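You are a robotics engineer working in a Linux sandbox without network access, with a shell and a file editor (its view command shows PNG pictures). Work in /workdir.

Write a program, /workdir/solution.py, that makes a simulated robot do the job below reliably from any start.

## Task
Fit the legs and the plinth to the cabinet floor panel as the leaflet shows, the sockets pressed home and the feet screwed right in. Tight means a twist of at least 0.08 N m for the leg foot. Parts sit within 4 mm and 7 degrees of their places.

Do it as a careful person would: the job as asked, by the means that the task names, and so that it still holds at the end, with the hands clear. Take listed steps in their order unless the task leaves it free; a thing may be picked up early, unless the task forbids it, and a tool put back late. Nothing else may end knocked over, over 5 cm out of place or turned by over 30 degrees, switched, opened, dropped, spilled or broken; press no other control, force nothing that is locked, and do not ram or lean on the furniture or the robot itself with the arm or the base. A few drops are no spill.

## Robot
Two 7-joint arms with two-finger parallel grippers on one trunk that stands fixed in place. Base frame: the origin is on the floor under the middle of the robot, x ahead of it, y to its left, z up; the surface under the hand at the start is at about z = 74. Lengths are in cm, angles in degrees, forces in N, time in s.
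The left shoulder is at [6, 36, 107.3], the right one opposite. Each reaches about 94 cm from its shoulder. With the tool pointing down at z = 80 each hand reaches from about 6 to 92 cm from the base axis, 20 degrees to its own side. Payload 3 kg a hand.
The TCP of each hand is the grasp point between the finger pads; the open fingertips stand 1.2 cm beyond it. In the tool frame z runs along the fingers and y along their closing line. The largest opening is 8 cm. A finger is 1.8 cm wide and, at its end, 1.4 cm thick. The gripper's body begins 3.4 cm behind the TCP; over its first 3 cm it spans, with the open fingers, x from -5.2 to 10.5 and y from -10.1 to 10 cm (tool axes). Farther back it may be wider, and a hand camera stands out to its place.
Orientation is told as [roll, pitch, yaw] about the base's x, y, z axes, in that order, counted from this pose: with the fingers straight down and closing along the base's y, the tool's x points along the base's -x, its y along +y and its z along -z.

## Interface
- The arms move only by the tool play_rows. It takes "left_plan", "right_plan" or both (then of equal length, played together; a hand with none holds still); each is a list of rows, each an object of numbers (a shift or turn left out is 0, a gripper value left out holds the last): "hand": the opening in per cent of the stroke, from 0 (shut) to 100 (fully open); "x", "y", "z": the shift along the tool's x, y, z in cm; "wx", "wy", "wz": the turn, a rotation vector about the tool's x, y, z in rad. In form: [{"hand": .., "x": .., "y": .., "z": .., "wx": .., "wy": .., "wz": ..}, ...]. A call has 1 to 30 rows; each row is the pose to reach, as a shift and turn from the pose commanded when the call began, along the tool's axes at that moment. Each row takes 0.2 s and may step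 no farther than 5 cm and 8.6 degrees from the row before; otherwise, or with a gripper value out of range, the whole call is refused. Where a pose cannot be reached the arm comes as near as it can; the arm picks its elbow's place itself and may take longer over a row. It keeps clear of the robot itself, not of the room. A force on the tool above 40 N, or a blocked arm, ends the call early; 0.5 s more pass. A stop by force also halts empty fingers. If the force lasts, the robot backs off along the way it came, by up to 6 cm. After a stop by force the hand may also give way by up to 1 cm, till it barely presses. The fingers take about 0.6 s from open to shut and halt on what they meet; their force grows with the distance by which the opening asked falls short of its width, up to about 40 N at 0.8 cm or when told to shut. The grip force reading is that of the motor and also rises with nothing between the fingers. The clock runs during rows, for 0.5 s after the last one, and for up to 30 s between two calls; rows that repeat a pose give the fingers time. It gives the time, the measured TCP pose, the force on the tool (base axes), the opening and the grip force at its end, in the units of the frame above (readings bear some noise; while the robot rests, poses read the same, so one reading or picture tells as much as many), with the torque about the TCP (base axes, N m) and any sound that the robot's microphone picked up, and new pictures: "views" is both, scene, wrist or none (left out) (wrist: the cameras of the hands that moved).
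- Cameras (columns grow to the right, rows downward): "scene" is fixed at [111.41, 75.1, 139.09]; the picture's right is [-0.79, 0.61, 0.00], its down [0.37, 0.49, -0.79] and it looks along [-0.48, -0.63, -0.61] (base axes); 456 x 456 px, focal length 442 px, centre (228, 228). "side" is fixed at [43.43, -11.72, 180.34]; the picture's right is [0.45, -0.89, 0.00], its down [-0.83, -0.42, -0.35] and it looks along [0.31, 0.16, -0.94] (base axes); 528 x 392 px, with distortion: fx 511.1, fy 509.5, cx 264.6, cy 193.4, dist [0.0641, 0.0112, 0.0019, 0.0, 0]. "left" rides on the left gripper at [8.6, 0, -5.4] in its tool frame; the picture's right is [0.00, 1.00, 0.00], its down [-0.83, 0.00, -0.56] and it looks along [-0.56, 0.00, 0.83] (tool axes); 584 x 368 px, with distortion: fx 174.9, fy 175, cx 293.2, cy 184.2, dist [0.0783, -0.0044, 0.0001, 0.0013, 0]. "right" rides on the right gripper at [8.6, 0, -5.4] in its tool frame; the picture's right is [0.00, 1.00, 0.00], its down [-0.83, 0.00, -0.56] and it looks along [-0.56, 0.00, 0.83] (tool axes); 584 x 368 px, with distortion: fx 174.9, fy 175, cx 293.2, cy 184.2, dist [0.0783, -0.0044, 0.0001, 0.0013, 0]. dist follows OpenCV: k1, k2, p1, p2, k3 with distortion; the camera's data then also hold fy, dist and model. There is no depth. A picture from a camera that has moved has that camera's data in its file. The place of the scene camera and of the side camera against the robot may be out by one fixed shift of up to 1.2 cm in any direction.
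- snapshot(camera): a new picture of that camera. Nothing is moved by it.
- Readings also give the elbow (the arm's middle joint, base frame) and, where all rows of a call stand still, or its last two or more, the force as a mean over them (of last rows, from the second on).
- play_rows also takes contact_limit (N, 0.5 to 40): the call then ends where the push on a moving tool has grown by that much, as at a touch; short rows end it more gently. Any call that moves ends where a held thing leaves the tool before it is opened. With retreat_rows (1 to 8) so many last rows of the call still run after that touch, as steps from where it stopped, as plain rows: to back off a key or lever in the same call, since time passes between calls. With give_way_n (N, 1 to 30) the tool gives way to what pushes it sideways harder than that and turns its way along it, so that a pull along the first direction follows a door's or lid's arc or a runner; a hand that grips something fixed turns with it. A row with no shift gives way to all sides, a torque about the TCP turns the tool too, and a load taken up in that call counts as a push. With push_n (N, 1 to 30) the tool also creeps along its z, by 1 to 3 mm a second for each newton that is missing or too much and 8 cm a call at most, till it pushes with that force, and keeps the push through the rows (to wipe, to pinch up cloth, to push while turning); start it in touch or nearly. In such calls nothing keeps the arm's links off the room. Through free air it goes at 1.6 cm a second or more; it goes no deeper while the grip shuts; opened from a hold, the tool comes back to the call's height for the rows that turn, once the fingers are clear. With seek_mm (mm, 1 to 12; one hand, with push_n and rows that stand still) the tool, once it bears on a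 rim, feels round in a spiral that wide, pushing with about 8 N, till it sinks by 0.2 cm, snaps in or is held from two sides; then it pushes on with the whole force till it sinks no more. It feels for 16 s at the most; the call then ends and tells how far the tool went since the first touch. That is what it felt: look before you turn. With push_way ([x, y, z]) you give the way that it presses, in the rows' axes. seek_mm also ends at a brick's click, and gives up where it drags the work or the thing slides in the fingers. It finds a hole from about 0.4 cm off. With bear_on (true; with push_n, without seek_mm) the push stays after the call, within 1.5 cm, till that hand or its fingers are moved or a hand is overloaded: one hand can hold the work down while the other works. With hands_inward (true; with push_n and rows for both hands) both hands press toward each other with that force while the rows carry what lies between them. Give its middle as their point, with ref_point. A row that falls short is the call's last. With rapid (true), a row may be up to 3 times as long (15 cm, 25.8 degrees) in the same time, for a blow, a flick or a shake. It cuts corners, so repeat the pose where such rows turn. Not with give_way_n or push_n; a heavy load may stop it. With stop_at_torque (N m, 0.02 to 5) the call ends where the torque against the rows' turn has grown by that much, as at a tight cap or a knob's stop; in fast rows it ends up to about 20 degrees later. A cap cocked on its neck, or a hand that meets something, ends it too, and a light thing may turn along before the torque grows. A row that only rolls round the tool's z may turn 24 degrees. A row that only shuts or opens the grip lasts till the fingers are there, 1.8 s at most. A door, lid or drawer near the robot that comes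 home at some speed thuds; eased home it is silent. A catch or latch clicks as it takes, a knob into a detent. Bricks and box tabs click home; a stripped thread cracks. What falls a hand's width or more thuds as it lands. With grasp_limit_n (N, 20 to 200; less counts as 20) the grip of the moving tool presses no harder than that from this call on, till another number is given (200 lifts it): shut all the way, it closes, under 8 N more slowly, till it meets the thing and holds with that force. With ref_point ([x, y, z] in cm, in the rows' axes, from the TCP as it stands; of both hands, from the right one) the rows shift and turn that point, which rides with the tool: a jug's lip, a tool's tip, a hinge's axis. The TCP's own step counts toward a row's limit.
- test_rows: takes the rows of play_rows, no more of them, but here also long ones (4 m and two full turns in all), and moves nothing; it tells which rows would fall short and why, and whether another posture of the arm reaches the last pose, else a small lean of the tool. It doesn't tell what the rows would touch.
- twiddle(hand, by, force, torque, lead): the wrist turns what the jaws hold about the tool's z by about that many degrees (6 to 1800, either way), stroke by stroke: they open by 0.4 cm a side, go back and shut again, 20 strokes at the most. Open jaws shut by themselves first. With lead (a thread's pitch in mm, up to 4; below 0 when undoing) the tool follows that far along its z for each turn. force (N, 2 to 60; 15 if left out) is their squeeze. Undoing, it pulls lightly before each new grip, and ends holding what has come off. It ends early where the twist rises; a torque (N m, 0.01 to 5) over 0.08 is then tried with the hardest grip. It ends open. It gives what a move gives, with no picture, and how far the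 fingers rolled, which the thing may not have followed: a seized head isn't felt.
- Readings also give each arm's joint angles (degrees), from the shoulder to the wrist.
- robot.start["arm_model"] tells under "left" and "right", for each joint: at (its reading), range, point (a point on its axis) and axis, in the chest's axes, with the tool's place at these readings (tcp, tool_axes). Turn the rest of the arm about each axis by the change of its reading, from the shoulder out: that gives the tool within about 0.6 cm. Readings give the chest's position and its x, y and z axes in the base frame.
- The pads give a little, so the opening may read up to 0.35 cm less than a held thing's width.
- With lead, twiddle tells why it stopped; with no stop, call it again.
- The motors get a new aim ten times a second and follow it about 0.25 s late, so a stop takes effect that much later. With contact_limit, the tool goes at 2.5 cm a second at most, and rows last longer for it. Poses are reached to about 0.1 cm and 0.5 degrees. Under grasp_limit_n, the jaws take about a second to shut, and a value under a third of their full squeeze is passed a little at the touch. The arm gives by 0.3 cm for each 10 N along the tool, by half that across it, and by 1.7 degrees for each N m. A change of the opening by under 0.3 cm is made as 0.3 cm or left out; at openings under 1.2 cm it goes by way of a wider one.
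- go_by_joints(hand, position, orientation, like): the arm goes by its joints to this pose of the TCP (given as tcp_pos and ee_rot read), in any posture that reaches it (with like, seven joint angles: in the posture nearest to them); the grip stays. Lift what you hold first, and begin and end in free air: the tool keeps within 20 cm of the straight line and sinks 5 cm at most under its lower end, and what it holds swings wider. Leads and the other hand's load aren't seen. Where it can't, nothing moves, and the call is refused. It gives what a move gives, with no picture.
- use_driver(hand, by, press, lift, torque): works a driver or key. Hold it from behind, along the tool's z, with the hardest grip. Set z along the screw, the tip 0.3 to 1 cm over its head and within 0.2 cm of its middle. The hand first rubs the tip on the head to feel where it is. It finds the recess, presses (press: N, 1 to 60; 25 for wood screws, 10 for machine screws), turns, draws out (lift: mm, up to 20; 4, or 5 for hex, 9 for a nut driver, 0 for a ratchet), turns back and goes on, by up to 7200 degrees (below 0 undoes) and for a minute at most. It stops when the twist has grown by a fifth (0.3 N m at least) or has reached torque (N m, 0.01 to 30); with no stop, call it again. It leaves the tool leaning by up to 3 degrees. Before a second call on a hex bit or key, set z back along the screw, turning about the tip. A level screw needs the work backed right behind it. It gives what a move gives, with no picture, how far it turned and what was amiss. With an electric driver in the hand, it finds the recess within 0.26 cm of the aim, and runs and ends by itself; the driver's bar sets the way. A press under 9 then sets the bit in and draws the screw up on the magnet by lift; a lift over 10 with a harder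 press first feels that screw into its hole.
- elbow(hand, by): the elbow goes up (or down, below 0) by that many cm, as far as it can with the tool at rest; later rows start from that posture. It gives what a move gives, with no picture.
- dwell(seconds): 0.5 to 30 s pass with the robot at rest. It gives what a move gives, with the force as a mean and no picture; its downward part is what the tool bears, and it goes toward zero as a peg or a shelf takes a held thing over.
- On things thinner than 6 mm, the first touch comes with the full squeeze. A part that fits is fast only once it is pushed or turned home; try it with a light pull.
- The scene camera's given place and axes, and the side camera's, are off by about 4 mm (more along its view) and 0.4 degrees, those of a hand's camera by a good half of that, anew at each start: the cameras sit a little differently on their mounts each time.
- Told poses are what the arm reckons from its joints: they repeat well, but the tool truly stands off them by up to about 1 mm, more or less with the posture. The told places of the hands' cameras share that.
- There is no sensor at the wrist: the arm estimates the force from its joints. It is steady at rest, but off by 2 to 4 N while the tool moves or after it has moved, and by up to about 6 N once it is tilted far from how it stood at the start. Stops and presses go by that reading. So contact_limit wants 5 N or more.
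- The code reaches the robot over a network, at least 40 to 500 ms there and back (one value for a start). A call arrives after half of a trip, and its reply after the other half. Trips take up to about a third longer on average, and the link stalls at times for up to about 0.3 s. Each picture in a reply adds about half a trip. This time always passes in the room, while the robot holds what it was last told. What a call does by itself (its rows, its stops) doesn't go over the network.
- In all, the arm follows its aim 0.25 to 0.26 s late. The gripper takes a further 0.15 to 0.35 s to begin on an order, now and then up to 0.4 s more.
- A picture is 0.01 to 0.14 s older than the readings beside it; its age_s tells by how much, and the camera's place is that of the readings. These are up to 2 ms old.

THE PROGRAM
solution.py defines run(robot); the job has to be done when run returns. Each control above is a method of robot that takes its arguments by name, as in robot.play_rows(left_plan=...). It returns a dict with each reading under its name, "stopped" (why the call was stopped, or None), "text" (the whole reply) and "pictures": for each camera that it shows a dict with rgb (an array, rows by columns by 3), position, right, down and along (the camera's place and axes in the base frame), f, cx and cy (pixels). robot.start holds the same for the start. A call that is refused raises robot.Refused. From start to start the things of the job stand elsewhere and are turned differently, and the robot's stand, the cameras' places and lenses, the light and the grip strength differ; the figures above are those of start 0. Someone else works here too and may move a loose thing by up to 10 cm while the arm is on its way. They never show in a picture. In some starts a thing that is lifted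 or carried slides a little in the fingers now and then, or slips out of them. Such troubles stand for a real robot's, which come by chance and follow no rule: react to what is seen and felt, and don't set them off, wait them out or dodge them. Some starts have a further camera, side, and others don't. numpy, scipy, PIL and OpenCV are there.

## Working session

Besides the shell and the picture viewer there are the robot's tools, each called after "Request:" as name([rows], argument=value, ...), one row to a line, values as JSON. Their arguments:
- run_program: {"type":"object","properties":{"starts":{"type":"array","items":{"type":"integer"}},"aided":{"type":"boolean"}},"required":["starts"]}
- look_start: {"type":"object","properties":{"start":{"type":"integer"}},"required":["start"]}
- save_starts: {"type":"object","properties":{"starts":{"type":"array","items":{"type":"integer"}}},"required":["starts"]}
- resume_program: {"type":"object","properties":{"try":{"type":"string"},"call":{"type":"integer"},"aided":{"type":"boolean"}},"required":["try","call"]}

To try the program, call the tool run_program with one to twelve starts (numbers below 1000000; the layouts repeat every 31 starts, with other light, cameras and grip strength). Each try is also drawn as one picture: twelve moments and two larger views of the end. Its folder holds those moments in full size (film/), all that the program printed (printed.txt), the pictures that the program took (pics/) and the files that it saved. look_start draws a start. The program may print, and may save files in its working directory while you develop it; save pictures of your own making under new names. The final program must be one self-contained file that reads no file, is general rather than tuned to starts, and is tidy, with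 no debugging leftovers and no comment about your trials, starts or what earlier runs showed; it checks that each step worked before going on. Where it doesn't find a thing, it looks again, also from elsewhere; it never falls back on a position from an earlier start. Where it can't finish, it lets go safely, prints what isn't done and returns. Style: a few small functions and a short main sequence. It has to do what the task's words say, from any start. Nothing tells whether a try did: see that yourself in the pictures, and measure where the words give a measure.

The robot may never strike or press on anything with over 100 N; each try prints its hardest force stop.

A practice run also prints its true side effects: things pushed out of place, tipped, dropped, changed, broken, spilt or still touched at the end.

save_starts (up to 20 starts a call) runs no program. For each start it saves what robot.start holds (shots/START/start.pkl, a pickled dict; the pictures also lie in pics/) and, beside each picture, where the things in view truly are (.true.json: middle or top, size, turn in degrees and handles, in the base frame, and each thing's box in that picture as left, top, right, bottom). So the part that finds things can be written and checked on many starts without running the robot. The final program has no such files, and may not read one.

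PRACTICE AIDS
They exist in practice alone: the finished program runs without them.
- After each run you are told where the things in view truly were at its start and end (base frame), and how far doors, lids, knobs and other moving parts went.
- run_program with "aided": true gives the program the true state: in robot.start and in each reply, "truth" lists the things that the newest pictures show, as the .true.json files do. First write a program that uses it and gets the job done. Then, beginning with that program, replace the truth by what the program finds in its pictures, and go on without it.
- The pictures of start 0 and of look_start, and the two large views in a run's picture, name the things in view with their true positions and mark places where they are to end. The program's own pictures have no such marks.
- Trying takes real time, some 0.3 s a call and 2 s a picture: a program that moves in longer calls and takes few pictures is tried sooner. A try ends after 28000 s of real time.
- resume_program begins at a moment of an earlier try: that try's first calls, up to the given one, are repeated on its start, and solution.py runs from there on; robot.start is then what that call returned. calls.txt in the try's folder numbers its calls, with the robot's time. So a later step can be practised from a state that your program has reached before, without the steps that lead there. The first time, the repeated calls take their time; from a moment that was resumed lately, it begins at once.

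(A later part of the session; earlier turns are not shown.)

```bash
cd /workdir && cat src/a_geometry.py src/c_arm.py
```

```text
"""Fit four legs and a plinth to a cabinet floor panel, in the order of the leaflet.

Lengths are in cm, angles in degrees, forces in N. Poses are 4 x 4 matrices in the base frame.
"""
import itertools
from collections import namedtuple

import cv2
import numpy as np
from numpy.linalg import inv, norm
from scipy import ndimage
from scipy.spatial import ConvexHull
from scipy.spatial.transform import Rotation

# ---------------------------------------------------------------- poses

UP = np.array([0.0, 0.0, 1.0])
FINGERS_DOWN = np.diag([-1.0, 1.0, -1.0, 1.0])


def frame(at=(0, 0, 0), yaw=0, pitch=0, roll=0):
    pose = np.eye(4)
    pose[:3, :3] = Rotation.from_euler('ZXY', [yaw, roll, pitch], degrees=True).as_matrix()
    pose[:3, 3] = at
    return pose


def tool(at, yaw=0, tilt=0):
    """A tool pose; with a tilt the fingers point forward, away from the hand's camera."""
    return frame(at, yaw, -tilt) @ FINGERS_DOWN


def shifted(pose, by):
    return frame(by) @ pose


def raised(pose, by):
    return shifted(pose, by * UP)


def nudged(pose, step, about):
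    """The pose after a small shift and turn (six numbers; the turn in rad, about a point)."""
    change = np.eye(4)
    change[:3, :3] = Rotation.from_rotvec(step[3:]).as_matrix()
    change[:3, 3] = step[:3] + about - change[:3, :3] @ about
    return change @ pose


def place(pose, points):
    return points @ pose[:3, :3].T + pose[:3, 3]


def heading(pose):
    return np.degrees(np.arctan2(pose[1, 0], pose[0, 0]))


def lean(pose):
    return np.degrees(np.arccos(np.clip(abs(pose[2, 2]), 0, 1)))


def wrap(angle, period=360):
    return (angle + period / 2) % period - period / 2


def unit(vectors):
    return vectors / (norm(vectors, axis=-1, keepdims=True) + 1e-12)


# ---------------------------------------------------------------- shapes

class Solid:
    """A convex piece of a shape, with points strung along its edges."""

    def __init__(self, corners):
        self.corners = np.array(corners, float)
        hull = ConvexHull(self.corners)
        self.planes = np.unique(hull.equations.round(6), axis=0)
        marks = []
        for face, k in np.ndindex(hull.neighbors.shape):
            one, other = hull.equations[[face, hull.neighbors[face, k]], :3]
            if face < hull.neighbors[face, k] and one @ other < 0.9999:
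                a, b = self.corners[np.delete(hull.simplices[face], k)]
                count = int(np.clip(norm(b - a) / 0.35, 1, 30))
                marks += [(a + (b - a) * (i + 0.5) / count, b - a, one, other) for i in range(count)]
        self.points, self.ways, self.one, self.other = np.transpose(marks, (1, 0, 2))

    def outline(self, eye):
        """The edge points on the outline seen from eye, and their outward normals."""
        sight = self.points - eye
        rim = (sight * self.one).sum(1) * (sight * self.other).sum(1) < 0
        normals = unit(np.cross(self.ways[rim], sight[rim]))
        outward = np.sign((normals * (self.one + self.other)[rim]).sum(1))
        return self.points[rim], normals * outward[:, None]

    def entry(self, eye, points):
        """Where the sight lines to the points enter the solid (1 at the point, inf if never)."""
        slope = (points - eye) @ self.planes[:, :3].T + 1e-12
        cross = -(self.planes[:, :3] @ eye + self.planes[:, 3]) / slope
        first = np.where(slope < 0, cross, 0).max(1)
        return np.where(first < np.where(slope > 0, cross, np.inf).min(1), first, np.inf)

    def depth(self, points):
        """Roughly how far inside the points lie; below zero outside."""
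        return -(points @ self.planes[:, :3].T + self.planes[:, 3]).max(-1)


def box(xs, ys, zs):
    return Solid(list(itertools.product(xs, ys, zs)))


def rod(radii, zs, y=0, sides=24):
    turns = np.arange(sides) * 2 * np.pi / sides
    return Solid([(r * np.cos(a), y + r * np.sin(a), z) for a in turns for r, z in np.broadcast(radii, zs)])


TABLE, PANEL_TOP, TRAY_TOP = 74.0, 75.8, 76.4
PANEL_HALF = (14.6, 13.2)
LEGS = [(7.5, 8.8), (7.5, -8.8), (-9.7, 8.8), (-9.7, -8.8)]  # the first two at the green edge
PEG = 1.6

# Each shape stands as it does when fitted, with its x toward the green edge.
SHAPES = {
    'socket': [box((-2.2, 2.2), (-2.8, 2.8), (0, 0.4)), rod(2.05, (0.4, 2.6)),
               rod(0.4, (-1.1, 0), y=PEG, sides=8), rod(0.4, (-1.1, 0), y=-PEG, sides=8)],
    'tube': [rod(1.48, (0.05, 2.15), sides=6), rod((1.6, 1.6, 1.42), (2.15, 11.4, 11.6))],
    'clip': [rod(2.03, (0, 1.4)), box((1.9, 3.5), (-0.28, 0.28), (0, 1.4)),
             box((3.5, 3.75), (-1, 1), (0, 1.4))],
    'foot': [rod(1.0, (0, 2.2), sides=12), rod(2.65, (2.2, 3.5))],
    'plinth': [box((-0.8, 0.8), (-13.2, 13.2), (0, 14.5)),
               box((-1.7, -0.8), (7.3, 10.3), (1.85, 4.5)), box((-1.7, -0.8), (-10.3, -7.3), (1.85, 4.5))],
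    'finger': [Solid([(x, y, z) for x in (-1, 1) for z, thick in ((1.3, 1.5), (-3.4, 3)) for y in (0, thick)])],
    'holes': [rod(0.47, (-0.01, 0), y=y, sides=12) for y in (PEG, -PEG)],
}

# count: how many there are; grip: the width between the jaws; tips: the fingertips' height on the
# part; period: the turn after which it fits again. Heights over the panel: entry, where it meets
# what takes it; release, where the hand lets go; home, where it ends. hover: how far over its
# entry it is held for a last look.
Kind = namedtuple('Kind', 'count grip tips tilts period hover entry release home')
KINDS = {
    'socket': Kind(4, 4.15, 0.7, (0, 12, 25), 180, 6, 1.1, 0, 0),
    'tube': Kind(4, 3.2, 7.75, (0, 12, 24, 36), 60, 4.5, 2.6, 0.4, 0.4),
    'clip': Kind(2, 5.77, 0.25, (0, 8), 360, 5, 12, 7.9, 2.6),
    'foot': Kind(4, 5.3, 2.2, (0, 14, 28, 40), 15, 4.5, 12, 11.35, 9.85),
    'plinth': Kind(1, 1.6, 10.7, (0, 5), 360, 3.5, 2.15, 0, 0),
}


def seat(kind, leg, height):
    """Where a part goes, in the panel's frame, at a height over the panel."""
    return frame((LEGS[0][0] + 4.72, 0, height) if kind == 'plinth' else (*LEGS[leg], height))
# ---------------------------------------------------------------- moving

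class Arm:
    """One arm, moved to poses of the base frame."""
    STRETCH, HAND_LENGTH, WRIST_OFFSET = 71.9, 20.7, 8.8

    def __init__(self, robot, name):
        self.robot, self.name = robot, name
        self.side = 1 if name == 'left' else -1
        self.shoulder = np.add(robot.start['chest position'], robot.start['arm_model'][name]['point'][0])
        self.rest = tool((48, 46 * self.side, 103))
        self.camera = Camera()
        self.load, self.held = None, None  # the part in the jaws, and its pose in the tool's frame
        self.note(robot.start)

    def note(self, reply):
        """Take in the readings of a reply."""
        self.reply = reply
        self.pose = frame(reply[f'{self.name}_tcp_pos'])
        self.pose[:3, :3] = Rotation.from_euler('xyz', reply[f'{self.name}_ee_rot'], degrees=True).as_matrix()
        self.pose = self.pose @ FINGERS_DOWN
        self.width = reply[f'{self.name}_gripper_width']
        self.force = np.array(reply[f'{self.name}_ft_force'])

    def bearing(self, at):
        return np.degrees(np.arctan2(*(at - self.shoulder)[1::-1]))

    def slack(self, pose):
        """How much farther the arm could stretch at this pose."""
        wrist = place(pose, -self.HAND_LENGTH * UP) - self.shoulder
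        along = wrist @ pose[:3, 2]
        return self.STRETCH - np.hypot(along, np.sqrt(wrist @ wrist - along ** 2) - self.WRIST_OFFSET)

    def leant(self, pose):
        """The pose, with the wrist leant back toward the shoulder if it is out of reach."""
        back = np.radians(2) * unit(np.cross(UP, self.shoulder - pose[:3, 3]))
        for _ in range(15):
            if self.slack(pose) < 0.3:
                pose = nudged(pose, np.r_[0, 0, 0, back], pose[:3, 3])
        return pose

    def split(self, pose):
        """A pose as place, lean (a rotation vector) and the wrist's roll from its mid-range."""
        swing = unit(np.cross(-UP, pose[:3, 2])) * np.degrees(np.arccos(np.clip(-pose[2, 2], -1, 1)))
        level = Rotation.from_rotvec(-swing, degrees=True).as_matrix() @ (pose @ FINGERS_DOWN)[:3, :3]
        return np.r_[pose[:3, 3], swing[:2], wrap(heading(level) - self.bearing(pose[:3, 3]) + 45 * self.side)]

    def join(self, six):
        pose = tool(six[:3], six[5] + self.bearing(six[:3]) - 45 * self.side)
        return nudged(pose, np.radians([0, 0, 0, six[3], six[4], 0]), six[:3])

    def way(self, start, goals, step=4.5, turn=7.5):
        """Poses from the start through the goals, in steps short enough for a row."""
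        poses = []
        for a, b in itertools.pairwise(map(self.split, [start, *goals])):
            change = b - a
            spin = abs(change[5] + self.bearing(b[:3]) - self.bearing(a[:3])) + norm(change[3:5])
            count = int(max(norm(change[:3]) / step, spin / turn)) + 1
            poses += [self.join(six) for six in np.linspace(a, b, count + 1)[1:]]
        return poses

    def rows(self, poses, width=None):
        rows = []
        for pose in poses:
            change = inv(self.pose) @ pose
            numbers = np.r_[change[:3, 3], Rotation.from_matrix(change[:3, :3]).as_rotvec()]
            rows.append(dict(zip(('x', 'y', 'z', 'wx', 'wy', 'wz'), numbers.tolist())))
            if width is not None:
                rows[-1]['hand'] = min(100.0, width / 0.08)
        return {f'{self.name}_plan': rows}

    def play(self, poses, width=None, **options):
        """Play one call of rows; false if it ended early."""
        self.note(self.robot.play_rows(**self.rows(poses, width), **options))
        return not self.reply['stopped'] and not any('out of reach' in key for key in self.reply)

    def go(self, *goals, step=4.5, **options):
        poses = self.way(self.pose, goals, step)
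        return all(self.play(poses[i:i + 20], **options) for i in range(0, len(poses), 20))

    def lower(self, goal, force=8):
        """Go down slowly till something is touched; gives how far short of the goal that was."""
        for _ in range(3):
            if self.go(goal, step=0.4, contact_limit=force) or self.force[2] > force / 2:
                break
        return self.pose[2, 3] - goal[2, 3]

    def press(self, force, poses=(), **options):
        """Bear straight down with a force, standing still or while going through the poses."""
        self.play(poses or [self.pose] * 5, push_n=force, push_way=(-self.pose[2, :3]).tolist(), **options)

    def grip(self, width):
        self.play([self.pose] * 2, width)

    def look(self):
        return View(self.robot.snapshot(camera=self.name)['pictures'][self.name], self.camera)

    def fingers(self):
        return [('finger', self.pose @ frame(yaw=yaw) @ frame((0, self.width / 2, 0))) for yaw in (0, 180)]


def hand_points(opening):
    """Points on the fingers, the gripper's body and the wrist, in the tool's frame."""
    fingers = [(x, side * (opening / 2 + out * (1.4 + 0.33 * (1.2 - z))), z) for x in (-0.9, 0, 0.9)
               for side in (1, -1) for out in (0, 0.5, 1) for z in (1.2, 0, -1.2, -2.4)]
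    xs, ys = np.linspace(-5.2, 10.5, 12), np.linspace(-10.1, 10.1, 15)
    body = [(x, y, z) for x in xs for y in ys for z in (-3.4, -6.5, -10)
            if z == -3.4 or x in xs[[0, -1]] or y in ys[[0, -1]]]
    wrist = [(7 * np.cos(a), 7 * np.sin(a), z) for a in np.arange(0, 6.2, 0.3) for z in (-14, -18, -22, -26)]
    return np.array(fingers + body + wrist)
```

```bash
cd /workdir && cat src/f_steps.py devlog.py
```

```text
# ---------------------------------------------------------------- handling

def approach(bench, arm, part, grasp):
    """Bring the open hand over a part, look at it there, and go down to the grasp."""
    bench.travel(arm, raised(bench.where(part) @ grasp, HOVER), width=opening(part.kind))
    for _ in range(3):
        before = bench.where(part)
        pose, quality = fit_part([arm.look()], part.kind, before, bench.things(part), (1, 1, 0.02, 0.1, 0.1, 8))
        if quality < 0.45:
            raise Upset(f'a {part.kind} is not where it was')
        part.pose = pose if part.leg is None else inv(bench.panel) @ pose
        if norm((pose - before)[:3, 3]) < 0.5:
            break
        arm.go(raised(pose @ grasp, HOVER))
    if not arm.go(raised(pose @ grasp, 4), step=1.2) or arm.lower(pose @ grasp) > 0.4:
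        raise Upset(f'the hand met something on its way down to a {part.kind}')


def pick(bench, arm, part, grasp):
    approach(bench, arm, part, grasp)
    arm.grip(0)
    if abs(arm.width - KINDS[part.kind].grip) > 0.4:
        raise Upset(f'the jaws did not close on a {part.kind} as they should')
    miss = place(inv(arm.pose), (bench.where(part) @ grasp)[:3, 3]) * (1, 0, 1)
    arm.load, arm.held, part.leg = part, shifted(inv(grasp), miss), None
    if not arm.go(raised(arm.pose, 3.2), step=0.8):
        raise Upset(f'a {part.kind} did not come free')


def check_load(bench, arm, view):
    """Measure how the part sits in the jaws, where it may have slid down."""
    kind = arm.load.kind
    if abs(arm.width - KINDS[kind].grip) > 0.5:
        raise Upset(f'a {kind} has slipped out of the jaws')
    others = bench.things() + arm.fingers()
    pivot = frame(arm.pose[:3, 3], heading(arm.pose @ frame(yaw=90)) - 90)

    def measure(pose, reach):
        return [edges(view, kind, pose, reach, others, rows=330)]
    pose = arm.pose @ arm.held
    tries = [fit(measure, raised(pose, -slid), (0.06, 0.02, 0.3, 0.1, 0.7, 0.2), pivot, (0.4, 0.4, 0.2, 0.2))
             for slid in (0, 0.6, 1.2, 1.8, 2.4)]
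    pose, quality = max(tries, key=lambda found: found[1] - 0.05 * (pose - found[0])[2, 3])
    if kind == 'tube':
        pose = turn_to_spigot(view, pose, others)
    if quality > 0.5:
        arm.held = inv(arm.pose) @ pose
    return quality


def turn_to_spigot(view, tube, others):
    """The tube's pose, turned about its axis till the six-sided spigot matches the picture."""
    def misfit(turn):
        points, _, offsets, pixel, strength = edges(view, 'tube', tube @ frame(yaw=turn), 0.3, others)
        spigot = place(inv(tube), points)[:, 2] < 2
        return np.average(np.minimum(abs(offsets), 0.15)[spigot], weights=strength[spigot] + 1e-6) if spigot.any() else 1
    return tube @ frame(yaw=min(range(-30, 30, 2), key=misfit))


def line_up(bench, arm, leg):
    """Carry the load over its leg and sight both. Gives the hand's pose for each height of the load."""
    kind = arm.load.kind
    spec, offset = KINDS[kind], np.zeros(3)

    def hand_at(height):
        return shifted(bench.panel @ seat(kind, leg, height) @ frame(yaw=turn), offset) @ inv(arm.held)
    for attempt in range(4):
        cost, turn = seat_rater(bench, arm, kind, leg)(inv(arm.held))
        hover = hand_at(spec.entry + spec.hover)
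        change = arm.split(hover) - arm.split(arm.pose)
        if attempt and norm(change[:3]) < 1 and abs(change[3:]).max() < 8:
            return hand_at
        if norm(change[:3]) > 5:
            bench.travel(arm, arm.leant(hover))
        else:
            arm.go(arm.leant(hover), step=1.2)
        view = arm.look()
        check_load(bench, arm, view)
        hiding = [(kind, arm.pose @ arm.held)]
        if bench.follow_panel([view], hiding) < 0.5:
            bench.refind_panel(arm)
        elif kind in ('clip', 'foot'):
            offset = tube_top_offset(bench, view, leg, hiding)
    raise Upset(f'a {kind} could not be lined up with its place')


def tube_top_offset(bench, view, leg, hiding):
    """How far the top of a fitted tube stands off the axis of its leg."""
    tube = bench.fitted('tube', leg)
    pose, others = bench.where(tube), bench.things(tube) + hiding
    leaning, quality = fit(lambda at, reach: [edges(view, 'tube', at, reach, others)],
                           pose, (0.03, 0.03, 0.01, 1.5, 1.5, 0), reaches=(0.4, 0.4, 0.2, 0.2))
    return (place(leaning, 11.6 * UP) - place(pose, 11.6 * UP)) * (1, 1, 0) * (quality > 0.5)


def enter(arm, hand_at, depth):
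    """Lower the load from over its entry to a depth below it, feeling for the opening if it bears on a rim."""
    entry = KINDS[arm.load.kind].entry
    arm.lower(hand_at(entry + 0.6))
    if arm.lower(hand_at(entry - depth)) > depth / 2:
        arm.press(8, seek_mm=4)
    return arm.pose[2, 3] - hand_at(entry - depth)[2, 3] < depth / 2 - arm.force[2] * 0.03


def sink_to(arm, hand_at, height):
    """Go straight down till the load is at a height or bears; gives how far short it is, unloaded."""
    goal = hand_at(height)[2, 3]
    return arm.lower(raised(arm.pose, goal - arm.pose[2, 3])) + max(arm.force[2], 0) * 0.03


def ease(arm):
    """Take the push off the tool."""
    arm.go(raised(arm.pose, 0.02))


def seat_socket(arm, hand_at):
    if not enter(arm, hand_at, 0.7):
        return False
    arm.press(30)
    snapped = 'snap' in str(arm.reply.get('heard'))
    ease(arm)
    return snapped


def seat_tube(arm, hand_at):
    if not enter(arm, hand_at, 1.2):
        for sweep in (6, 14, 32):
            axis = (arm.pose @ arm.held)[:3, 3]
            turns = [nudged(arm.pose, np.radians([0, 0, 0, 0, 0, angle]), axis) for angle in (sweep, -sweep, 0)]
            for pose in arm.way(arm.pose, turns, turn=2)[::2]:
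                arm.press(6, [shifted(pose, (arm.pose - pose)[2, 3] * UP)] * 2)
                if arm.pose[2, 3] - hand_at(KINDS['tube'].entry)[2, 3] < -0.5:
                    return sink_to(arm, hand_at, 0.2) < 0.6
        return False
    return sink_to(arm, hand_at, 0.2) < 0.6


def seat_clip(arm, hand_at):
    return enter(arm, hand_at, 1.2) and sink_to(arm, hand_at, KINDS['clip'].release) < 0.5


def seat_foot(arm, hand_at):
    return enter(arm, hand_at, 0.7)


def seat_plinth(arm, hand_at):
    return enter(arm, hand_at, 1.4) and sink_to(arm, hand_at, -0.2) < 0.5


SEATERS = {'socket': seat_socket, 'tube': seat_tube, 'clip': seat_clip, 'foot': seat_foot, 'plinth': seat_plinth}


def let_go(arm):
    """Open the jaws and draw the hand straight up."""
    arm.grip(min(arm.width + 1.4, 8))
    arm.load = None
    arm.go(arm.leant(raised(arm.pose, 5)), step=1.2)


def put_on(bench, arm, leg):
    """Fit the load to a leg; the jaws stay shut."""
    part = arm.load
    spec = KINDS[part.kind]
    for _ in range(3):
        hand_at = line_up(bench, arm, leg)
        if SEATERS[part.kind](arm, hand_at):
            part.leg, part.pose = leg, seat(part.kind, leg, spec.release if part.kind == 'foot' else spec.home)
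            return
        arm.go(raised(arm.pose, 3), step=0.8)
    raise Upset(f'a {part.kind} did not go into its place')


def pull_panel(bench, arm):
    """Slide the panel nearer by the socket in the jaws, as far as the arms' reach asks."""
    pull = pull_needed(bench)
    if pull:
        arm.go(shifted(arm.pose, -pull * bench.panel[:3, 0]), step=0.4)
        bench.panel = bench.panel @ frame((-pull, 0, 0))
    return pull


def fit_parts(bench, kind, legs):
    for index, leg in enumerate(legs):
        while not bench.fitted(kind, leg):
            move = next_move(bench, kind, leg, legs[index + 1:])
            pick(bench, move.arm, move.part, move.grasp)
            put_on(bench, move.arm, move.leg)
            pulled = (kind, index) == ('socket', 0) and pull_panel(bench, move.arm)
            let_go(move.arm)
            if pulled:
                bench.refind_panel(move.arm)


def screw_in(bench, leg):
    """Turn the foot on a leg in till it is tight."""
    foot = bench.fitted('foot', leg)
    options = []
    for arm in bench.arms:
        rate = rater(bench, arm, 'foot', 4, *(part for part in bench.parts if part.leg == leg))
        for yaw in range(0, 360, 15):
            grasp = tool(2.9 * UP, yaw)
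            pose = bench.where(foot) @ grasp
            options.append((rate(pose) + abs(arm.split(pose)[5]) / 60, arm, grasp))
    cost, arm, grasp = min(options, key=lambda option: option[0])
    approach(bench, arm, foot, grasp)
    for _ in range(4):
        arm.note(arm.robot.twiddle(hand=arm.name, by=900, force=15, lead=4, torque=0.2))
        if 'torque asked' in arm.reply['text']:
            break
    foot.pose = seat('foot', leg, KINDS['foot'].home)
    let_go(arm)


def run(robot):
    bench = Bench(robot)
    bench.survey(bench.find_panel())
    fit_parts(bench, 'socket', (2, 3, 0, 1))
    fit_parts(bench, 'tube', (0, 1, 2, 3))
    fit_parts(bench, 'clip', (1, 0))
    fit_parts(bench, 'foot', (0, 1, 2, 3))
    for leg in range(4):
        screw_in(bench, leg)
    fit_parts(bench, 'plinth', (0,))
    for arm in bench.arms:
        bench.travel(arm, arm.rest)


# ---- development only: keep every picture with the truth, log the steps
import pickle as _pickle, sys as _sys, traceback as _tb
np.set_printoptions(precision=2,suppress=True,linewidth=200)
_LOG=[]; _F=open('log.txt','w'); _S={'truth':[],'t':0,'n':0}
_KIND={'leg socket':'socket','leg tube':'tube','plinth clip':'clip','leg foot':'foot','plinth':'plinth','cabinet floor panel':'panel'}
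_MID={'socket':(0,0,.75),'tube':(0,0,5.8),'clip':(.86,0,.7),'foot':(0,0,1.75),'plinth':(-.45,0,7.25),'panel':(0,0,-.9)}
def _log(*a): print(f"{_S['t']:.0f}s #{_S['n']}",*a,file=_F,flush=True)
def _truth(r):
    t=r.get('truth'); t=(t['things'] if isinstance(t,dict) else t)
    if t: _S['truth']=t
def _err(kind,pose):
    c=place(pose,np.array(_MID[kind],float)); T=[t for t in _S['truth'] if _KIND.get(t['name'])==kind]
    if not T: return ''
    t=min(T,key=lambda t:norm(t['centre']-c)); per={'socket':180,'tube':60,'foot':1e-9}.get(kind,360)
    return f"err{c-t['centre']} yaw{wrap(heading(pose)-t['yaw']-90,per):.1f} lean{lean(pose):.1f}/{t['tilt']}"
class _Spy:
    def __init__(s,r): s._r=r; s.start=r.start; s.Refused=r.Refused
    def __getattr__(s,name):
        def call(**k):
            r=getattr(s._r,name)(**k); _S['n']+=1; _S['t']=r.get('time_s',_S['t']); _truth(r)
            extra={a:b for a,b in r.items() if 'joints allow' not in a and 'stops so' not in a and not a.startswith(('left_','right_','chest','time_s','text','pictures','stopped','truth','taken','every row'))}
            if r['stopped'] or extra or 'push_n' in k or 'contact_limit' in k:
                h=k.get('hand') or ('left' if 'left_plan' in k else 'right')
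                _log('   ',_sys._getframe(2).f_code.co_name,{a:b for a,b in k.items() if a not in('left_plan','right_plan','push_way','hand')},r.get(h+'_tcp_pos'),'F',r.get(h+'_ft_force'),'w',r.get(h+'_gripper_width'),(r['stopped'] or '')[:75],str(extra)[:420] if extra else '')
            return r
        return call
def _look(self):
    r=self.robot.snapshot(camera=self.name); p=dict(r['pictures'][self.name]); v=View(p,self.camera)
    p['rgb']=cv2.imencode('.png',p['rgb'])[1]
    tag=_sys._getframe(1).f_code.co_name.strip('<>'); _LOG.append(v); b=_S.get('bench')
    _pickle.dump(dict(tag=tag,hand=self.name,pic=p,pose=self.pose,width=self.width,truth=r.get('truth'),mount=self.camera.mount,white=self.camera.white,time=_S['t'],
        load=self.load and self.load.kind,held=self.held,panel=b.panel,parts=[(q.kind,q.pose,q.leg,q is self.load) for q in b.parts]),open(f'v{len(_LOG):03d}_{tag}.pkl','wb'))
    return v
Arm.look=_look
def _wrap(owner,name,after):
    f=getattr(owner,name) if owner else globals()[name]
    def g(*a,**k):
        try: r=f(*a,**k)
        except Upset as e:
            if not hasattr(e,'told'): e.told=1; _log('UPSET in',name,e)
            raise
        m=after(r,*a)
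        if m: _log(name,m)
        return r
    setattr(owner,name,g) if owner else globals().__setitem__(name,g)
_wrap(Bench,'__init__',lambda r,b,*a:_S.update(bench=b))
_wrap(Bench,'find_panel',lambda r,b,*a:_err('panel',b.panel))
_wrap(Bench,'refind_panel',lambda r,b,*a:_err('panel',b.panel))
_wrap(Bench,'follow_panel',lambda r,b,*a:f'q{r:.2f} '+_err('panel',b.panel))
_wrap(Bench,'survey',lambda r,b,*a:' '.join(f'{p.kind}{middle(p.kind,p.pose).round(1)}'+(f'L{lean(p.pose):.0f}' if lean(p.pose)>5 else '') for p in b.parts if p.leg is None))
_wrap(None,'next_move',lambda r,b,*a:f'{r.part.kind} {b.where(r.part)[:3,3]} -> leg {r.leg} {r.arm.name} tilt {lean(r.grasp):.0f} cost {r.cost:.1f}')
_wrap(None,'approach',lambda r,b,arm,part,*a:f'v{len(_LOG)} '+_err(part.kind,b.where(part)))
_wrap(None,'check_load',lambda r,b,arm,*a:f'v{len(_LOG)} q{r:.2f} w{arm.width} '+_err(arm.load.kind,arm.pose@arm.held))
_wrap(None,'tube_top_offset',lambda r,*a:f'{r}')
_wrap(None,'enter',lambda r,arm,hand_at,*a:f'{r} h{(arm.pose-hand_at(0))[2,3]:.2f}')
_wrap(None,'sink_to',lambda r,arm,hand_at,*a:f'{r:.2f} h{(arm.pose-hand_at(0))[2,3]:.2f}')
_wrap(None,'put_on',lambda r,b,arm,leg:f'{arm.load.kind} {leg} done')
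_wrap(None,'screw_in',lambda r,b,leg:f'{leg} done')
_run=run
def run(robot):
    try: _run(_Spy(robot))
    except Exception as e: _log(_tb.format_exc()); print('CRASH',repr(e)[:200])
    _F.close()
```

```bash
cd /workdir && cat src/d_bench.py src/e_plan.py
```

```text
# ---------------------------------------------------------------- the bench

class Upset(Exception):
    """A step did not go as it should."""


class Part:
    """A part: loose, with its pose in the base frame, or on a leg, with its pose on the panel."""

    def __init__(self, kind, pose):
        self.kind, self.pose, self.leg = kind, pose, None


class Bench:
    """The two arms and all that is known of the things before them."""
    MAP = Grid(0.3, [TRAY_TOP])

    def __init__(self, robot):
        self.arms = [Arm(robot, 'left'), Arm(robot, 'right')]
        self.panel = None
        self.parts = []
        self.ground = np.full(self.MAP.points.shape[:2], TRAY_TOP, np.float32)

    def where(self, part):
        return part.pose if part.leg is None else self.panel @ part.pose

    def fitted(self, kind, leg):
        return next((part for part in self.parts if (part.kind, part.leg) == (kind, leg)), None)

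    def things(self, *without):
        """Kind and pose of the parts that are not in a hand."""
        without += tuple(arm.load for arm in self.arms)
        return [(part.kind, self.where(part)) for part in self.parts if part not in without]

    def heights(self, margin, *without):
        """A map of the highest thing within a margin of each cell."""
        heights = self.ground.copy()
        things = [(solid.corners, pose) for kind, pose in self.things(*without) for solid in SHAPES[kind]]
        if self.panel is not None:
            things.append((np.array([(x, y, 0) for x in (1, -1) for y in (1, -1)]) * (*PANEL_HALF, 0), self.panel))
        for corners, pose in things:
            corners = place(pose, corners)
            outline = cv2.convexHull(np.int32((corners[:, 1::-1] - Grid.LOW[::-1]) / self.MAP.size * 16))
            heights = np.maximum(heights, cv2.fillConvexPoly(0 * heights, outline, corners[:, 2].max(), shift=4))
        size = 2 * round(margin / self.MAP.size) + 1
        return cv2.dilate(heights, cv2.getStructuringElement(cv2.MORPH_ELLIPSE, (size, size)))

    def clearance(self, heights, pose, points):
        """How far the points, held at the pose, stay above a map of heights."""
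        points = place(pose, points)
        cells = np.clip(np.round((points[:, :2] - Grid.LOW) / self.MAP.size), 0, np.subtract(heights.shape, 1))
        return (points[:, 2] - heights[tuple(cells.astype(int).T)]).min()

    def travel(self, arm, goal, width=None):
        """Take a hand and its load up, over all that is in the way, and down to the goal."""
        for other in self.arms:
            if other is not arm and norm((other.pose - other.rest)[:3, 3]) > 3 and arm.rest is not goal:
                self.travel(other, other.rest)
        points, heights = hand_points(8), self.heights(1.5)
        if arm.load:
            points = np.vstack([points, *(place(arm.held, solid.points) for solid in SHAPES[arm.load.kind])])
        level = max(pose[2, 3] - self.clearance(heights, pose, points) + 3 for pose in arm.way(arm.pose, [goal], 1.5))
        up, over = (arm.leant(raised(pose, max(level - pose[2, 3], 0))) for pose in (arm.pose, goal))
        if not (arm.go(up, over, width=width) and (level < goal[2, 3] or arm.go(goal, step=1.2))):
            raise Upset(f'the {arm.name} hand was stopped on its way')

    def look_from(self, arm, at, yaw):
        """Take a picture from a place, or from as near to it as the arm gets."""
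        pose = tool(at, yaw)
        while arm.slack(pose) < 1:
            pose = shifted(pose, unit(arm.shoulder - pose[:3, 3]) * (1, 1, 0))
        self.travel(arm, pose)
        return arm.look()

    def round_of_looks(self, arm, middle, height):
        """Four pictures of a place from four sides."""
        spots = ((0, -13, 60), (0, 2, 0), (2, 14, -65), (8, 2, -175))
        return [self.look_from(arm, (middle[0] + x, middle[1] + y * arm.side, height), yaw * arm.side)
                for x, y, yaw in spots]

    def find_panel(self):
        """Find the bare panel, and set up both hand cameras on its holes. Gives the pictures."""
        left = self.arms[0]
        views = []
        for x, y in ((70, 14), (76, 0), (70, 30), (62, 10)):
            views.append(self.look_from(left, (x, y, 106), 0))
            self.panel, score = spot_panel(views)
            if score > 0.75:
                break
        else:
            self.panel = None
            raise Upset('the panel was not found')
        for arm in self.arms:
            for x, y, z, yaw in ((-3, 2, 17, 70), (-3, 4, 20, 0), (-3, 7, 17, -75), (-6, 2, 17, -170)):
                views.append(self.look_from(arm, place(self.panel, np.array([x, y * arm.side, z])), yaw * arm.side))
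        self.panel, quality = calibrate(views, spot_panel(views)[0])
        if quality < 0.6:
            raise Upset("the panel's holes were not made out")
        return views

    def follow_panel(self, views, hiding=(), freedom=(0.5, 0.5, 0.01, 0, 0, 2)):
        """Refine the panel's pose by its holes and sockets; gives how well they were met."""
        def measure(panel, reach):
            standing = [(part.kind, panel @ part.pose) for part in self.parts if part.leg is not None]
            return [edges(view, 'socket' if self.fitted('socket', leg) else 'holes', at, reach,
                          [other for other in standing if norm(other[1] - at) > 0.1] + list(hiding), ground=PANEL_TOP)
                    for view in views for leg in range(4) for at in [panel @ seat('socket', leg, 0)]]
        panel, quality = fit(measure, self.panel, freedom)
        if quality > 0.5:
            self.panel = panel
        return quality

    def refind_panel(self, arm):
        """Find the panel again after it has moved. Gives the pictures."""
        views = []
        for x, y, yaw in ((-2, 2, 0), (2, 6, -75), (4, 0, -170), (0, -4, 70)):
            views.append(self.look_from(arm, self.panel[:3, 3] + (x, y * arm.side, 28), yaw * arm.side))
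            panel, score = spot_panel(views)
            if len(views) > 1 and score > 0.6:
                before, self.panel = self.panel, panel
                if self.follow_panel(views) > 0.6:
                    return views
                self.panel = before
        raise Upset('the panel was not found again')

    def survey(self, views):
        """Look over the bench on both sides of the panel and list the loose parts afresh."""
        for arm in self.arms:
            views = views + self.round_of_looks(arm, (72, self.panel[1, 3] + 32 * arm.side), 105)
        self.parts = [part for part in self.parts if part.leg is not None]
        wanted = {kind: KINDS[kind].count - sum(part.kind == kind for part in self.parts) for kind in KINDS}
        self.parts += [Part(*found) for found in find_parts(views, self.panel, wanted, self.things())]
        blue = np.array([view.sample(view.blue / (view.light + 0.4), self.MAP.points[..., 0, :]) for view in views])
        self.ground = np.float32(np.where((blue < -0.2).any(0) & ~(blue > 0.13).any(0), TRAY_TOP, TABLE))
        self.ground = cv2.morphologyEx(self.ground, cv2.MORPH_OPEN, np.ones((5, 5)))
# ---------------------------------------------------------------- planning

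HOVER = 6  # height over a grip from which the hand takes a look
Move = namedtuple('Move', 'cost arm part grasp leg')


def grasps(kind):
    """The ways to hold a part: tool poses in its frame, by tilt and heading."""
    spec = KINDS[kind]
    yaws = {'clip': (90, -90), 'plinth': (90, -90), 'socket': range(0, 360, 30)}.get(kind, range(0, 360, 15))
    spots = {'clip': [(0.86, 0)], 'plinth': [(0, 0), (0, 2), (0, 4)]}.get(kind, [(0, 0)])
    for tilt in sorted({sign * tilt for tilt in spec.tilts for sign in (1, -1)}):
        height = spec.tips + 1.2 * np.cos(np.radians(tilt)) + 0.9 * abs(np.sin(np.radians(tilt)))
        yield from (tool((x, y, height), yaw, tilt) for yaw in yaws for x, y in spots)


def opening(kind):
    return KINDS[kind].grip + 1.4


def rater(bench, arm, kind, rise, *without):
    """A function that tells how awkward a pose of the hand is: inf if out of reach or obstructed."""
    points, near, far = hand_points(opening(kind)), bench.heights(0.3, *without), bench.heights(1.2, *without)

    def rate(pose):
        slack = min(arm.slack(pose), arm.slack(raised(pose, rise)))
        if slack < 0.1 or lean(pose) > 50 or pose[2, 2] > 0 or bench.clearance(near, pose, points) < 0.05:
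            return np.inf
        roll = arm.split(pose)[5]
        return (np.inf if abs(roll) > 161 else (lean(pose) / 20) ** 2 + ((roll - 45 * arm.side) / 150) ** 2
                + max(1.5 - slack, 0) + max(abs(roll) - 145, 0) / 10 + (bench.clearance(far, pose, points) < 0))
    return rate


def seat_rater(bench, arm, kind, leg, *without):
    """A function that gives, for a grasp, the cost and the turn of the best way onto a leg."""
    spec = KINDS[kind]
    below = [part for part in bench.parts if part.leg == leg and kind != 'plinth']
    rate = rater(bench, arm, kind, spec.entry - spec.release + spec.hover, *without, *below)
    known = {}

    def best(grasp):
        options = []
        for turn in range(0, 360, spec.period):
            pose = bench.panel @ seat(kind, leg, spec.release) @ frame(yaw=turn) @ grasp
            key = tuple(np.round(pose.ravel(), 2))
            known[key] = known[key] if key in known else rate(pose)
            options.append((known[key], turn))
        return min(options)
    return best


def direct_move(bench, kind, leg, sources):
    """The easiest way for one arm to bring one of the sources to a leg."""
    moves = [Move(np.inf, None, None, None, leg)]
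    for arm in bench.arms:
        at_seat = seat_rater(bench, arm, kind, leg)
        options = [(grasp, at_seat(grasp)[0] + abs(grasp[1, 3]) / 3) for grasp in grasps(kind)]
        for part in sources:
            below = [other for other in bench.parts if other.leg == part.leg and other.leg is not None]
            rate, pose = rater(bench, arm, kind, HOVER, part, *below), bench.where(part)
            moves += [Move(cost + rate(pose @ grasp), arm, part, grasp, leg) for grasp, cost in options if cost < np.inf]
    return min(moves, key=lambda move: move.cost)


def next_move(bench, kind, leg, later):
    """The next move toward filling a leg: straight there, or first onto a later leg for the other arm."""
    loose = [part for part in bench.parts if part.kind == kind and part.leg is None]
    waiting = [part for part in bench.parts if part.kind == kind and part.leg in later]
    relay = kind in ('tube', 'foot')
    best = direct_move(bench, kind, leg, loose + waiting * relay)
    for stop in later if relay and best.cost > 5 else ():
        if not bench.fitted(kind, stop):
            stand_in = Part(kind, seat(kind, stop, KINDS[kind].release))
            stand_in.leg = stop
            first = direct_move(bench, kind, stop, loose)
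            cost = first.cost + direct_move(bench, kind, leg, [stand_in]).cost + 2
            best = min(best, first._replace(cost=cost), key=lambda move: move.cost)
    if best.cost == np.inf:
        raise Upset(f'no {kind} was found that a hand can bring to its place')
    return best


def pull_needed(bench):
    """How far the panel has to come toward the robot for upright hands to reach all of the work."""
    spots = [seat('foot', leg, 21) for leg in range(4)] + [seat('plinth', 0, 18)]
    for pull in np.arange(0, 4.6, 0.25):
        poses = [bench.panel @ frame((-pull, 0, 0)) @ spot @ FINGERS_DOWN for spot in spots]
        if all(max(arm.slack(pose) for arm in bench.arms) > 1.5 for pose in poses):
            break
    return pull
```

```bash
cd /workdir && cat src/b_vision.py
```

```text
# ---------------------------------------------------------------- seeing

class Camera:
    """What is learnt about a hand camera: how it sits on its mount, and its white."""

    def __init__(self):
        self.mount = np.eye(4)
        self.white = None


class View:
    """One picture of a hand camera, in balanced colours."""
    CLEAR_ROWS = 228  # the fingers stand below this row

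    def __init__(self, picture, camera):
        self.camera = camera
        self.told = np.eye(4)
        self.told[:3] = np.transpose([picture[key] for key in ('right', 'down', 'along', 'position')])
        self.focus = np.array([picture['f'], picture.get('fy', picture['f'])])
        self.centre = np.array([picture['cx'], picture['cy']])
        self.lens = picture.get('dist', np.zeros(5))
        rgb = cv2.GaussianBlur(np.float32(picture['rgb']), (0, 0), 0.7)
        if camera.white is None:
            camera.white = white_of(rgb)
        self.rgb = rgb / camera.white / rgb.mean()
        self.light = self.rgb.mean(2)
        self.blue = self.rgb[..., 2] - self.rgb[..., 0]
        self.cues = np.dstack([self.light, 2 * abs(self.blue)])  # all round is lighter or more coloured than a part

    @property
    def pose(self):
        return self.told @ self.camera.mount

    @property
    def eye(self):
        return self.pose[:3, 3]

    def project(self, points):
        x, y, z = np.moveaxis(place(inv(self.pose), points), -1, 0)
        x, y = np.clip([x, y] / np.maximum(z, 0.01), -2.2, 2.2)
        k1, k2, p1, p2, k3 = self.lens
        r = x * x + y * y
        bulge = 1 + r * (k1 + r * (k2 + r * k3)) + 2 * (p1 * y + p2 * x)
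        return np.stack([x * bulge + p2 * r, y * bulge + p1 * r], -1) * self.focus + self.centre

    def sample(self, image, points, rows=CLEAR_ROWS):
        """The image's values at these points of the room; NaN where they are out of sight."""
        spots = np.float32(self.project(points)).reshape(-1, 2)
        sheet = np.resize(spots, (len(spots) // 256 + 1, 256, 2))
        values = cv2.remap(image[:rows], sheet, None, cv2.INTER_LINEAR, borderValue=(np.nan,) * 4)
        return values.reshape(-1, *image.shape[2:])[:len(spots)].reshape(points.shape[:-1] + image.shape[2:])

    def on_level(self, points, level):
        """Where the sight lines through the points meet a level."""
        sight = points - self.eye
        return self.eye + sight * (level - self.eye[2]) / np.minimum(sight[..., 2:], -1e-3)

    def bare(self, points, panel):
        """Whether bare table, tray or panel shows at the points, so that nothing stands there."""
        blue, light = self.sample(self.blue, points), self.sample(self.light, points)
        on_panel = (abs(place(inv(panel), self.on_level(points, PANEL_TOP))[..., :2]) < PANEL_HALF).all(-1)
        return (blue > 0.13 * (light + 0.4)) | (-blue > 0.1 * (light + 1)) | (on_panel & (light > 0.95))


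def white_of(rgb):
    """The colour cast of a picture, from its bright and nearly grey pixels."""
    pixels = rgb.reshape(-1, 3)
    pixels = pixels[pixels.max(1) < 245]
    pixels = pixels[pixels.min(1) > np.percentile(pixels.min(1), 75)]
    return np.float32(np.median(pixels / pixels.mean(1, keepdims=True), 0) / [1.02, 1.01, 0.97])


def edges(view, kind, pose, reach, others=(), rows=View.CLEAR_ROWS, ground=0):
    """Look for a shape's outline within reach (cm) of where the pose puts it.

    Gives, for each point of the outline in sight: the point, its outward normal, how far out
    the picture's edge lies, the size of a pixel there and the edge's strength.
    """
    eye = place(inv(pose), view.eye)
    points, normals = map(np.vstack, zip(*(solid.outline(eye) for solid in SHAPES[kind])))
    points, normals = place(pose, points), normals @ pose[:3, :3].T
    free = points[:, 2] > ground - 0.25
    for other, at in ((kind, pose), *others):
        back = inv(at)
        beside = place(back, points + normals * (0.08 if at is pose else 0.25))
        for solid in SHAPES[other]:
            entry = solid.entry(place(back, view.eye), beside)
            free &= view.eye[2] + np.minimum(entry, 1e3) * (points[:, 2] - view.eye[2]) < ground
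    points, normals = points[free], normals[free]
    pixel = norm(points - view.eye, axis=1) / view.focus[0]
    span = np.maximum(reach, 1.5 * pixel)[:, None] * np.linspace(-1, 1, 15)
    line = points[:, None] + normals[:, None] * span[..., None]
    half = normals[:, None] * pixel[:, None, None] * 0.7
    outer, inner = view.sample(view.cues, np.array([line + half, line - half]), rows)
    rise = norm(np.maximum(outer - inner, 0), axis=-1)
    seen = ~np.isnan(rise).any(1)
    rise, span = rise[seen], span[seen]
    index = np.arange(len(rise))
    best = np.clip((rise * (1 - 0.3 * np.linspace(-1, 1, 15) ** 2)).argmax(1), 1, 13)
    before, peak, after = (rise[index, best + k] for k in (-1, 0, 1))
    between = np.clip((after - before) / np.maximum(4 * peak - 2 * before - 2 * after, 1e-6), -1, 1)
    offsets = span[index, best] + between * span[:, -1] / 7
    return points[seen], normals[seen], offsets, pixel[seen], np.clip(peak / 0.1, 0, 1)


def slopes(points, normals, about):
    """How each outline point moves along its normal under a small shift and turn."""
    return np.hstack([normals, np.cross(points - about, normals)])


def trust(offsets, pixel, strength, reach):
    return strength / (1 + (offsets / np.maximum(reach / 3, pixel / 2)) ** 2) ** 2 / (2 * pixel) ** 2


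def fit(measure, pose, freedom, pivot=None, reaches=(0.7, 0.7, 0.4, 0.4, 0.2, 0.2)):
    """Move a pose till its outline lies on the pictures' edges.

    measure(pose, reach) lists edges; freedom tells how far the pose may be out along (cm) and
    about (degrees) the axes of the pivot. Gives the pose and the share of the outline that is met.
    """
    pivot = frame(pose[:3, 3]) if pivot is None else pivot
    spread = np.kron(np.eye(2), pivot[:3, :3]) * np.r_[freedom[:3], np.radians(freedom[3:])]
    moved = np.zeros(6)
    for reach in reaches:
        points, normals, offsets, pixel, strength = map(np.concatenate, zip(*measure(pose, reach)))
        slope = slopes(points, normals, pivot[:3, 3]) @ spread
        weighted = slope.T * trust(offsets, pixel, strength, reach)
        step = np.linalg.solve(weighted @ slope + np.eye(6), weighted @ offsets - moved)
        moved += step
        pose = nudged(pose, spread @ step, pivot[:3, 3])
    met = strength * (abs(offsets - slope @ step) < 0.04 + 0.6 * pixel)
    return pose, met.sum() / max(len(met), 25)


def calibrate(views, panel):
    """Find the panel's pose and how the cameras sit on their mounts from the panel's holes."""
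    cameras = list({view.camera: None for view in views})
    spread = np.r_[2, 2, 0.01, 0, 0, 0.1, np.tile([0.3, 0.3, 0.3, 0.007, 0.007, 0.007], len(cameras))]
    moved = np.zeros(len(spread))
    for reach in (0.7, 0.7, 0.5, 0.5, 0.3, 0.3, 0.2, 0.2):
        matrix, pull, met = np.eye(len(spread)), -moved, []
        for view, leg in itertools.product(views, LEGS):
            points, normals, offsets, pixel, strength = edges(view, 'holes', panel @ frame((*leg, 0)), reach)
            slope = np.zeros((len(points), len(spread)))
            slope[:, :6] = slopes(points, normals, panel[:3, 3])
            first = 6 + 6 * cameras.index(view.camera)
            slope[:, first:first + 6] = -slopes(points, normals, view.eye) @ np.kron(np.eye(2), view.pose[:3, :3])
            weighted = (slope * spread).T * trust(offsets, pixel, strength, reach) * 4
            matrix, pull = matrix + weighted @ (slope * spread), pull + weighted @ offsets
            met += list(strength * (abs(offsets) < 0.04 + 0.6 * pixel))
        step = np.linalg.solve(matrix, pull)
        moved += step
        panel_step, *camera_steps = (spread * step).reshape(-1, 6)
        panel = nudged(panel, panel_step, panel[:3, 3])
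        for camera, change in zip(cameras, camera_steps):
            camera.mount = camera.mount @ nudged(np.eye(4), change, np.zeros(3))
    return panel, sum(met) / max(len(met), 100)


class Grid:
    """Cells over the bench, at a list of levels."""
    LOW, HIGH = np.array([42.0, -55.0]), np.array([102.0, 70.0])

    def __init__(self, size, levels):
        self.size, self.levels = size, np.array(levels, float)
        xs, ys = (np.arange(low, high, size) for low, high in zip(self.LOW, self.HIGH))
        self.points = np.stack(np.meshgrid(xs, ys, self.levels, indexing='ij'), -1)

    def mean(self, values, cells, marks):
        """For each cell (two indices) the mean of the values at the marks (dx, dy, z) around it."""
        steps = np.round(marks[:, :2] / self.size).astype(int)
        level = abs(marks[:, 2:] - self.levels).argmin(1)
        flat = (cells[:, :1] + steps[:, 0]) * values.shape[1] + cells[:, 1:] + steps[:, 1]
        return values.take(flat * values.shape[2] + level, mode='clip').mean(1)


def spot_panel(views):
    """Search the bench for a white board with a green far edge. Gives a rough pose and a score."""
    grid = Grid(0.4, [PANEL_TOP])
    white, green = np.zeros((2, *grid.points.shape[:3]))
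    for view in views:
        red, mid, blue = np.moveaxis(view.rgb, 2, 0)
        plain = (view.rgb.min(2) > 1) & (abs(view.blue) < 0.15 * view.light)
        white = np.fmax(white, view.sample(np.float32(plain), grid.points))
        green = np.fmax(green, view.sample(np.clip((mid - np.maximum(red, blue)) * 8, 0, 1), grid.points))
    along = np.linspace(-0.9, 0.9, 12)

    def outline(margin):
        x, y = np.add(PANEL_HALF, margin)
        return [(-x, y * t, 0) for t in along] + [(x * t, side * y, 0) for t in along for side in (1, -1)]
    stripe = [(PANEL_HALF[0] - 0.4, PANEL_HALF[1] * t, 0) for t in along]
    cells = np.argwhere(ndimage.minimum_filter(ndimage.maximum_filter(white[..., 0], 9), 21) > 0.5)
    best = (np.eye(4), 0)
    for yaw in range(-40, 41) if len(cells) else ():
        inner, outer, edge = (place(frame(yaw=yaw), np.array(m)) for m in (outline(-0.5), outline(0.7), stripe))
        score = grid.mean(white, cells, inner) - grid.mean(white, cells, outer) + grid.mean(green, cells, edge)
        if score.max() / 2 > best[1]:
            best = frame(grid.points[(*cells[score.argmax()], 0)], yaw), score.max() / 2
    return best


def carve(views, panel, grid):
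    """1 in the cells where something may stand, 0 where a picture sees past to bare ground."""
    points = grid.points.reshape(-1, 3)
    left, sightings = np.arange(len(points)), np.zeros(len(points))
    for view in views:
        sightings[left] += ~np.isnan(view.sample(view.light, points[left]))
        left = left[~view.bare(points[left], panel)]
    filled = np.zeros(len(points), np.float32)
    filled[left] = np.where(sightings[left] > 1, 1, 0.5)
    return filled.reshape(grid.points.shape[:3])


def resting(kind, pitch, ground=TABLE, roll=0):
    """The pose of a part that rests on the ground, turned over so far, its middle over the origin."""
    pose = frame(pitch=pitch, roll=roll)
    corners = place(pose, np.vstack([solid.corners for solid in SHAPES[kind]]))
    low, high = corners.min(0), corners.max(0)
    return shifted(pose, [-(low[0] + high[0]) / 2, -(low[1] + high[1]) / 2, ground - low[2]])


# The ways a loose part can lie: its kind, its pose at heading 0, the headings that look different.
STANCES = [
    ('socket', frame(TRAY_TOP * UP), range(0, 180, 15)),
    ('tube', frame((TRAY_TOP - 2.1) * UP), [0]),
    ('foot', frame((TRAY_TOP - 2.1) * UP), [0]),
    ('clip', resting('clip', 0, TRAY_TOP), range(0, 360, 15)),
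    ('plinth', frame(TRAY_TOP * UP), range(0, 180, 3)),
    ('foot', resting('foot', 55), range(0, 360, 20)),
]
LEVELS = [74.7, 75.3, 76.0, 76.7, 77.5, 78.5, 80, 82.5, 85.2, 89]


def stencil(kind, pose):
    """Points inside a part that lies so, and points of the free space round it."""
    span = 15 if kind == 'plinth' else 7.5
    flat = np.arange(-span, span, 0.3)
    points = np.stack(np.meshgrid(flat, flat, LEVELS, indexing='ij'), -1)
    own = place(inv(pose), points)
    inside = np.max([solid.depth(own) for solid in SHAPES[kind]], 0) > 0.05
    away = ndimage.distance_transform_edt(~inside.any(2))[..., None] * 0.3
    inside &= points[..., 2] > ground_under(pose)
    if kind == 'clip':
        inside &= norm(own[..., :2], axis=-1) > 1.6
    round_it = (away > 0.5) & (away < 1.1) & inside.any((0, 1))
    return [marks[np.linspace(0, len(marks) - 1, 101).astype(int)] for marks in (points[inside], points[round_it])]


def ground_under(pose):
    """The level that hides what is below it of a part: pegs, spigots and studs stand in holes."""
    return TRAY_TOP if lean(pose) < 10 else TABLE


def guesses(filled, grid):
    """Poses at which the filled cells look like a part, the best few of each stance."""
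    low = filled[..., 3:7].mean(2)
    unseen = ndimage.maximum_filter(ndimage.uniform_filter(low, 25) > 0.85, 17)
    cells = np.argwhere((ndimage.uniform_filter(low, 11) > 0.1) & ~unseen)
    for kind, stance, yaws in STANCES:
        inner, outer = stencil(kind, stance)
        scores = np.array([2 * grid.mean(filled, cells, place(frame(yaw=yaw), inner)) - 1
                           - grid.mean(filled, cells, place(frame(yaw=yaw), outer)) for yaw in yaws])
        for _ in range(7):
            turn, cell = np.unravel_index(scores.argmax(), scores.shape)
            if scores[turn, cell] < 0.3:
                break
            yield kind, frame([*grid.points[(*cells[cell], 0)][:2], 0], yaws[turn]) @ stance, scores[turn, cell]
            scores[:, norm(cells - cells[cell], axis=1) * grid.size < 3] = 0


def fit_part(views, kind, pose, others=(), freedom=(1, 1, 0.2, 0.3, 0.3, 15)):
    """Refine a loose part's pose."""
    def measure(at, reach):
        return [edges(view, kind, at, reach, others, ground=ground_under(pose)) for view in views]
    if kind == 'plinth':
        pose = fit(measure, pose, freedom, reaches=(1.5, 1.5, 1, 1))[0]
        pose = max((pose, pose @ frame(yaw=180)), key=lambda at: channel_shine(views, at))
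    return fit(measure, pose, freedom)


def channel_shine(views, plinth):
    """How much brighter the plinth is where its metal channels should be than above them."""
    lips = np.array([(-1.7, side * y, z) for side in (1, -1) for y in (7.8, 9.8) for z in (2.7, 3.7)])
    shine = [view.sample(view.light, place(plinth, lips)) - view.sample(view.light, place(plinth, lips + (0.9, 0, 3.5)))
             for view in views if place(inv(plinth), view.eye)[0] < -6]
    return np.nansum(shine) / (np.isfinite(shine).sum() + 1)


def middle(kind, pose):
    return place(pose, np.vstack([solid.corners for solid in SHAPES[kind]])).mean(0)


def find_parts(views, panel, wanted, known):
    """Find loose parts, as many of each kind as wanted tells, besides the known ones."""
    def nearest(pose):
        return sorted(views, key=lambda view: norm(view.eye - pose[:3, 3]))[:7]
    grid = Grid(0.3, LEVELS)
    tried = [(kind, *fit_part(nearest(pose), kind, pose, known), score)
             for kind, pose, score in guesses(carve(views, panel, grid), grid) if wanted[kind]]
    found = []
    for kind, pose, quality, score in sorted(tried, key=lambda guess: -guess[2] - guess[3] / 2):
        apart = all(norm((middle(kind, pose) - middle(*other))[:2]) > 3 for other in known + found)
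        if apart and quality > 0.5 and sum(other == kind for other, _ in found) < wanted[kind]:
            found.append((kind, pose))
    return [(kind, fit_part(nearest(pose), kind, pose, known + found[:i] + found[i + 1:])[0])
            for i, (kind, pose) in enumerate(found)]
```

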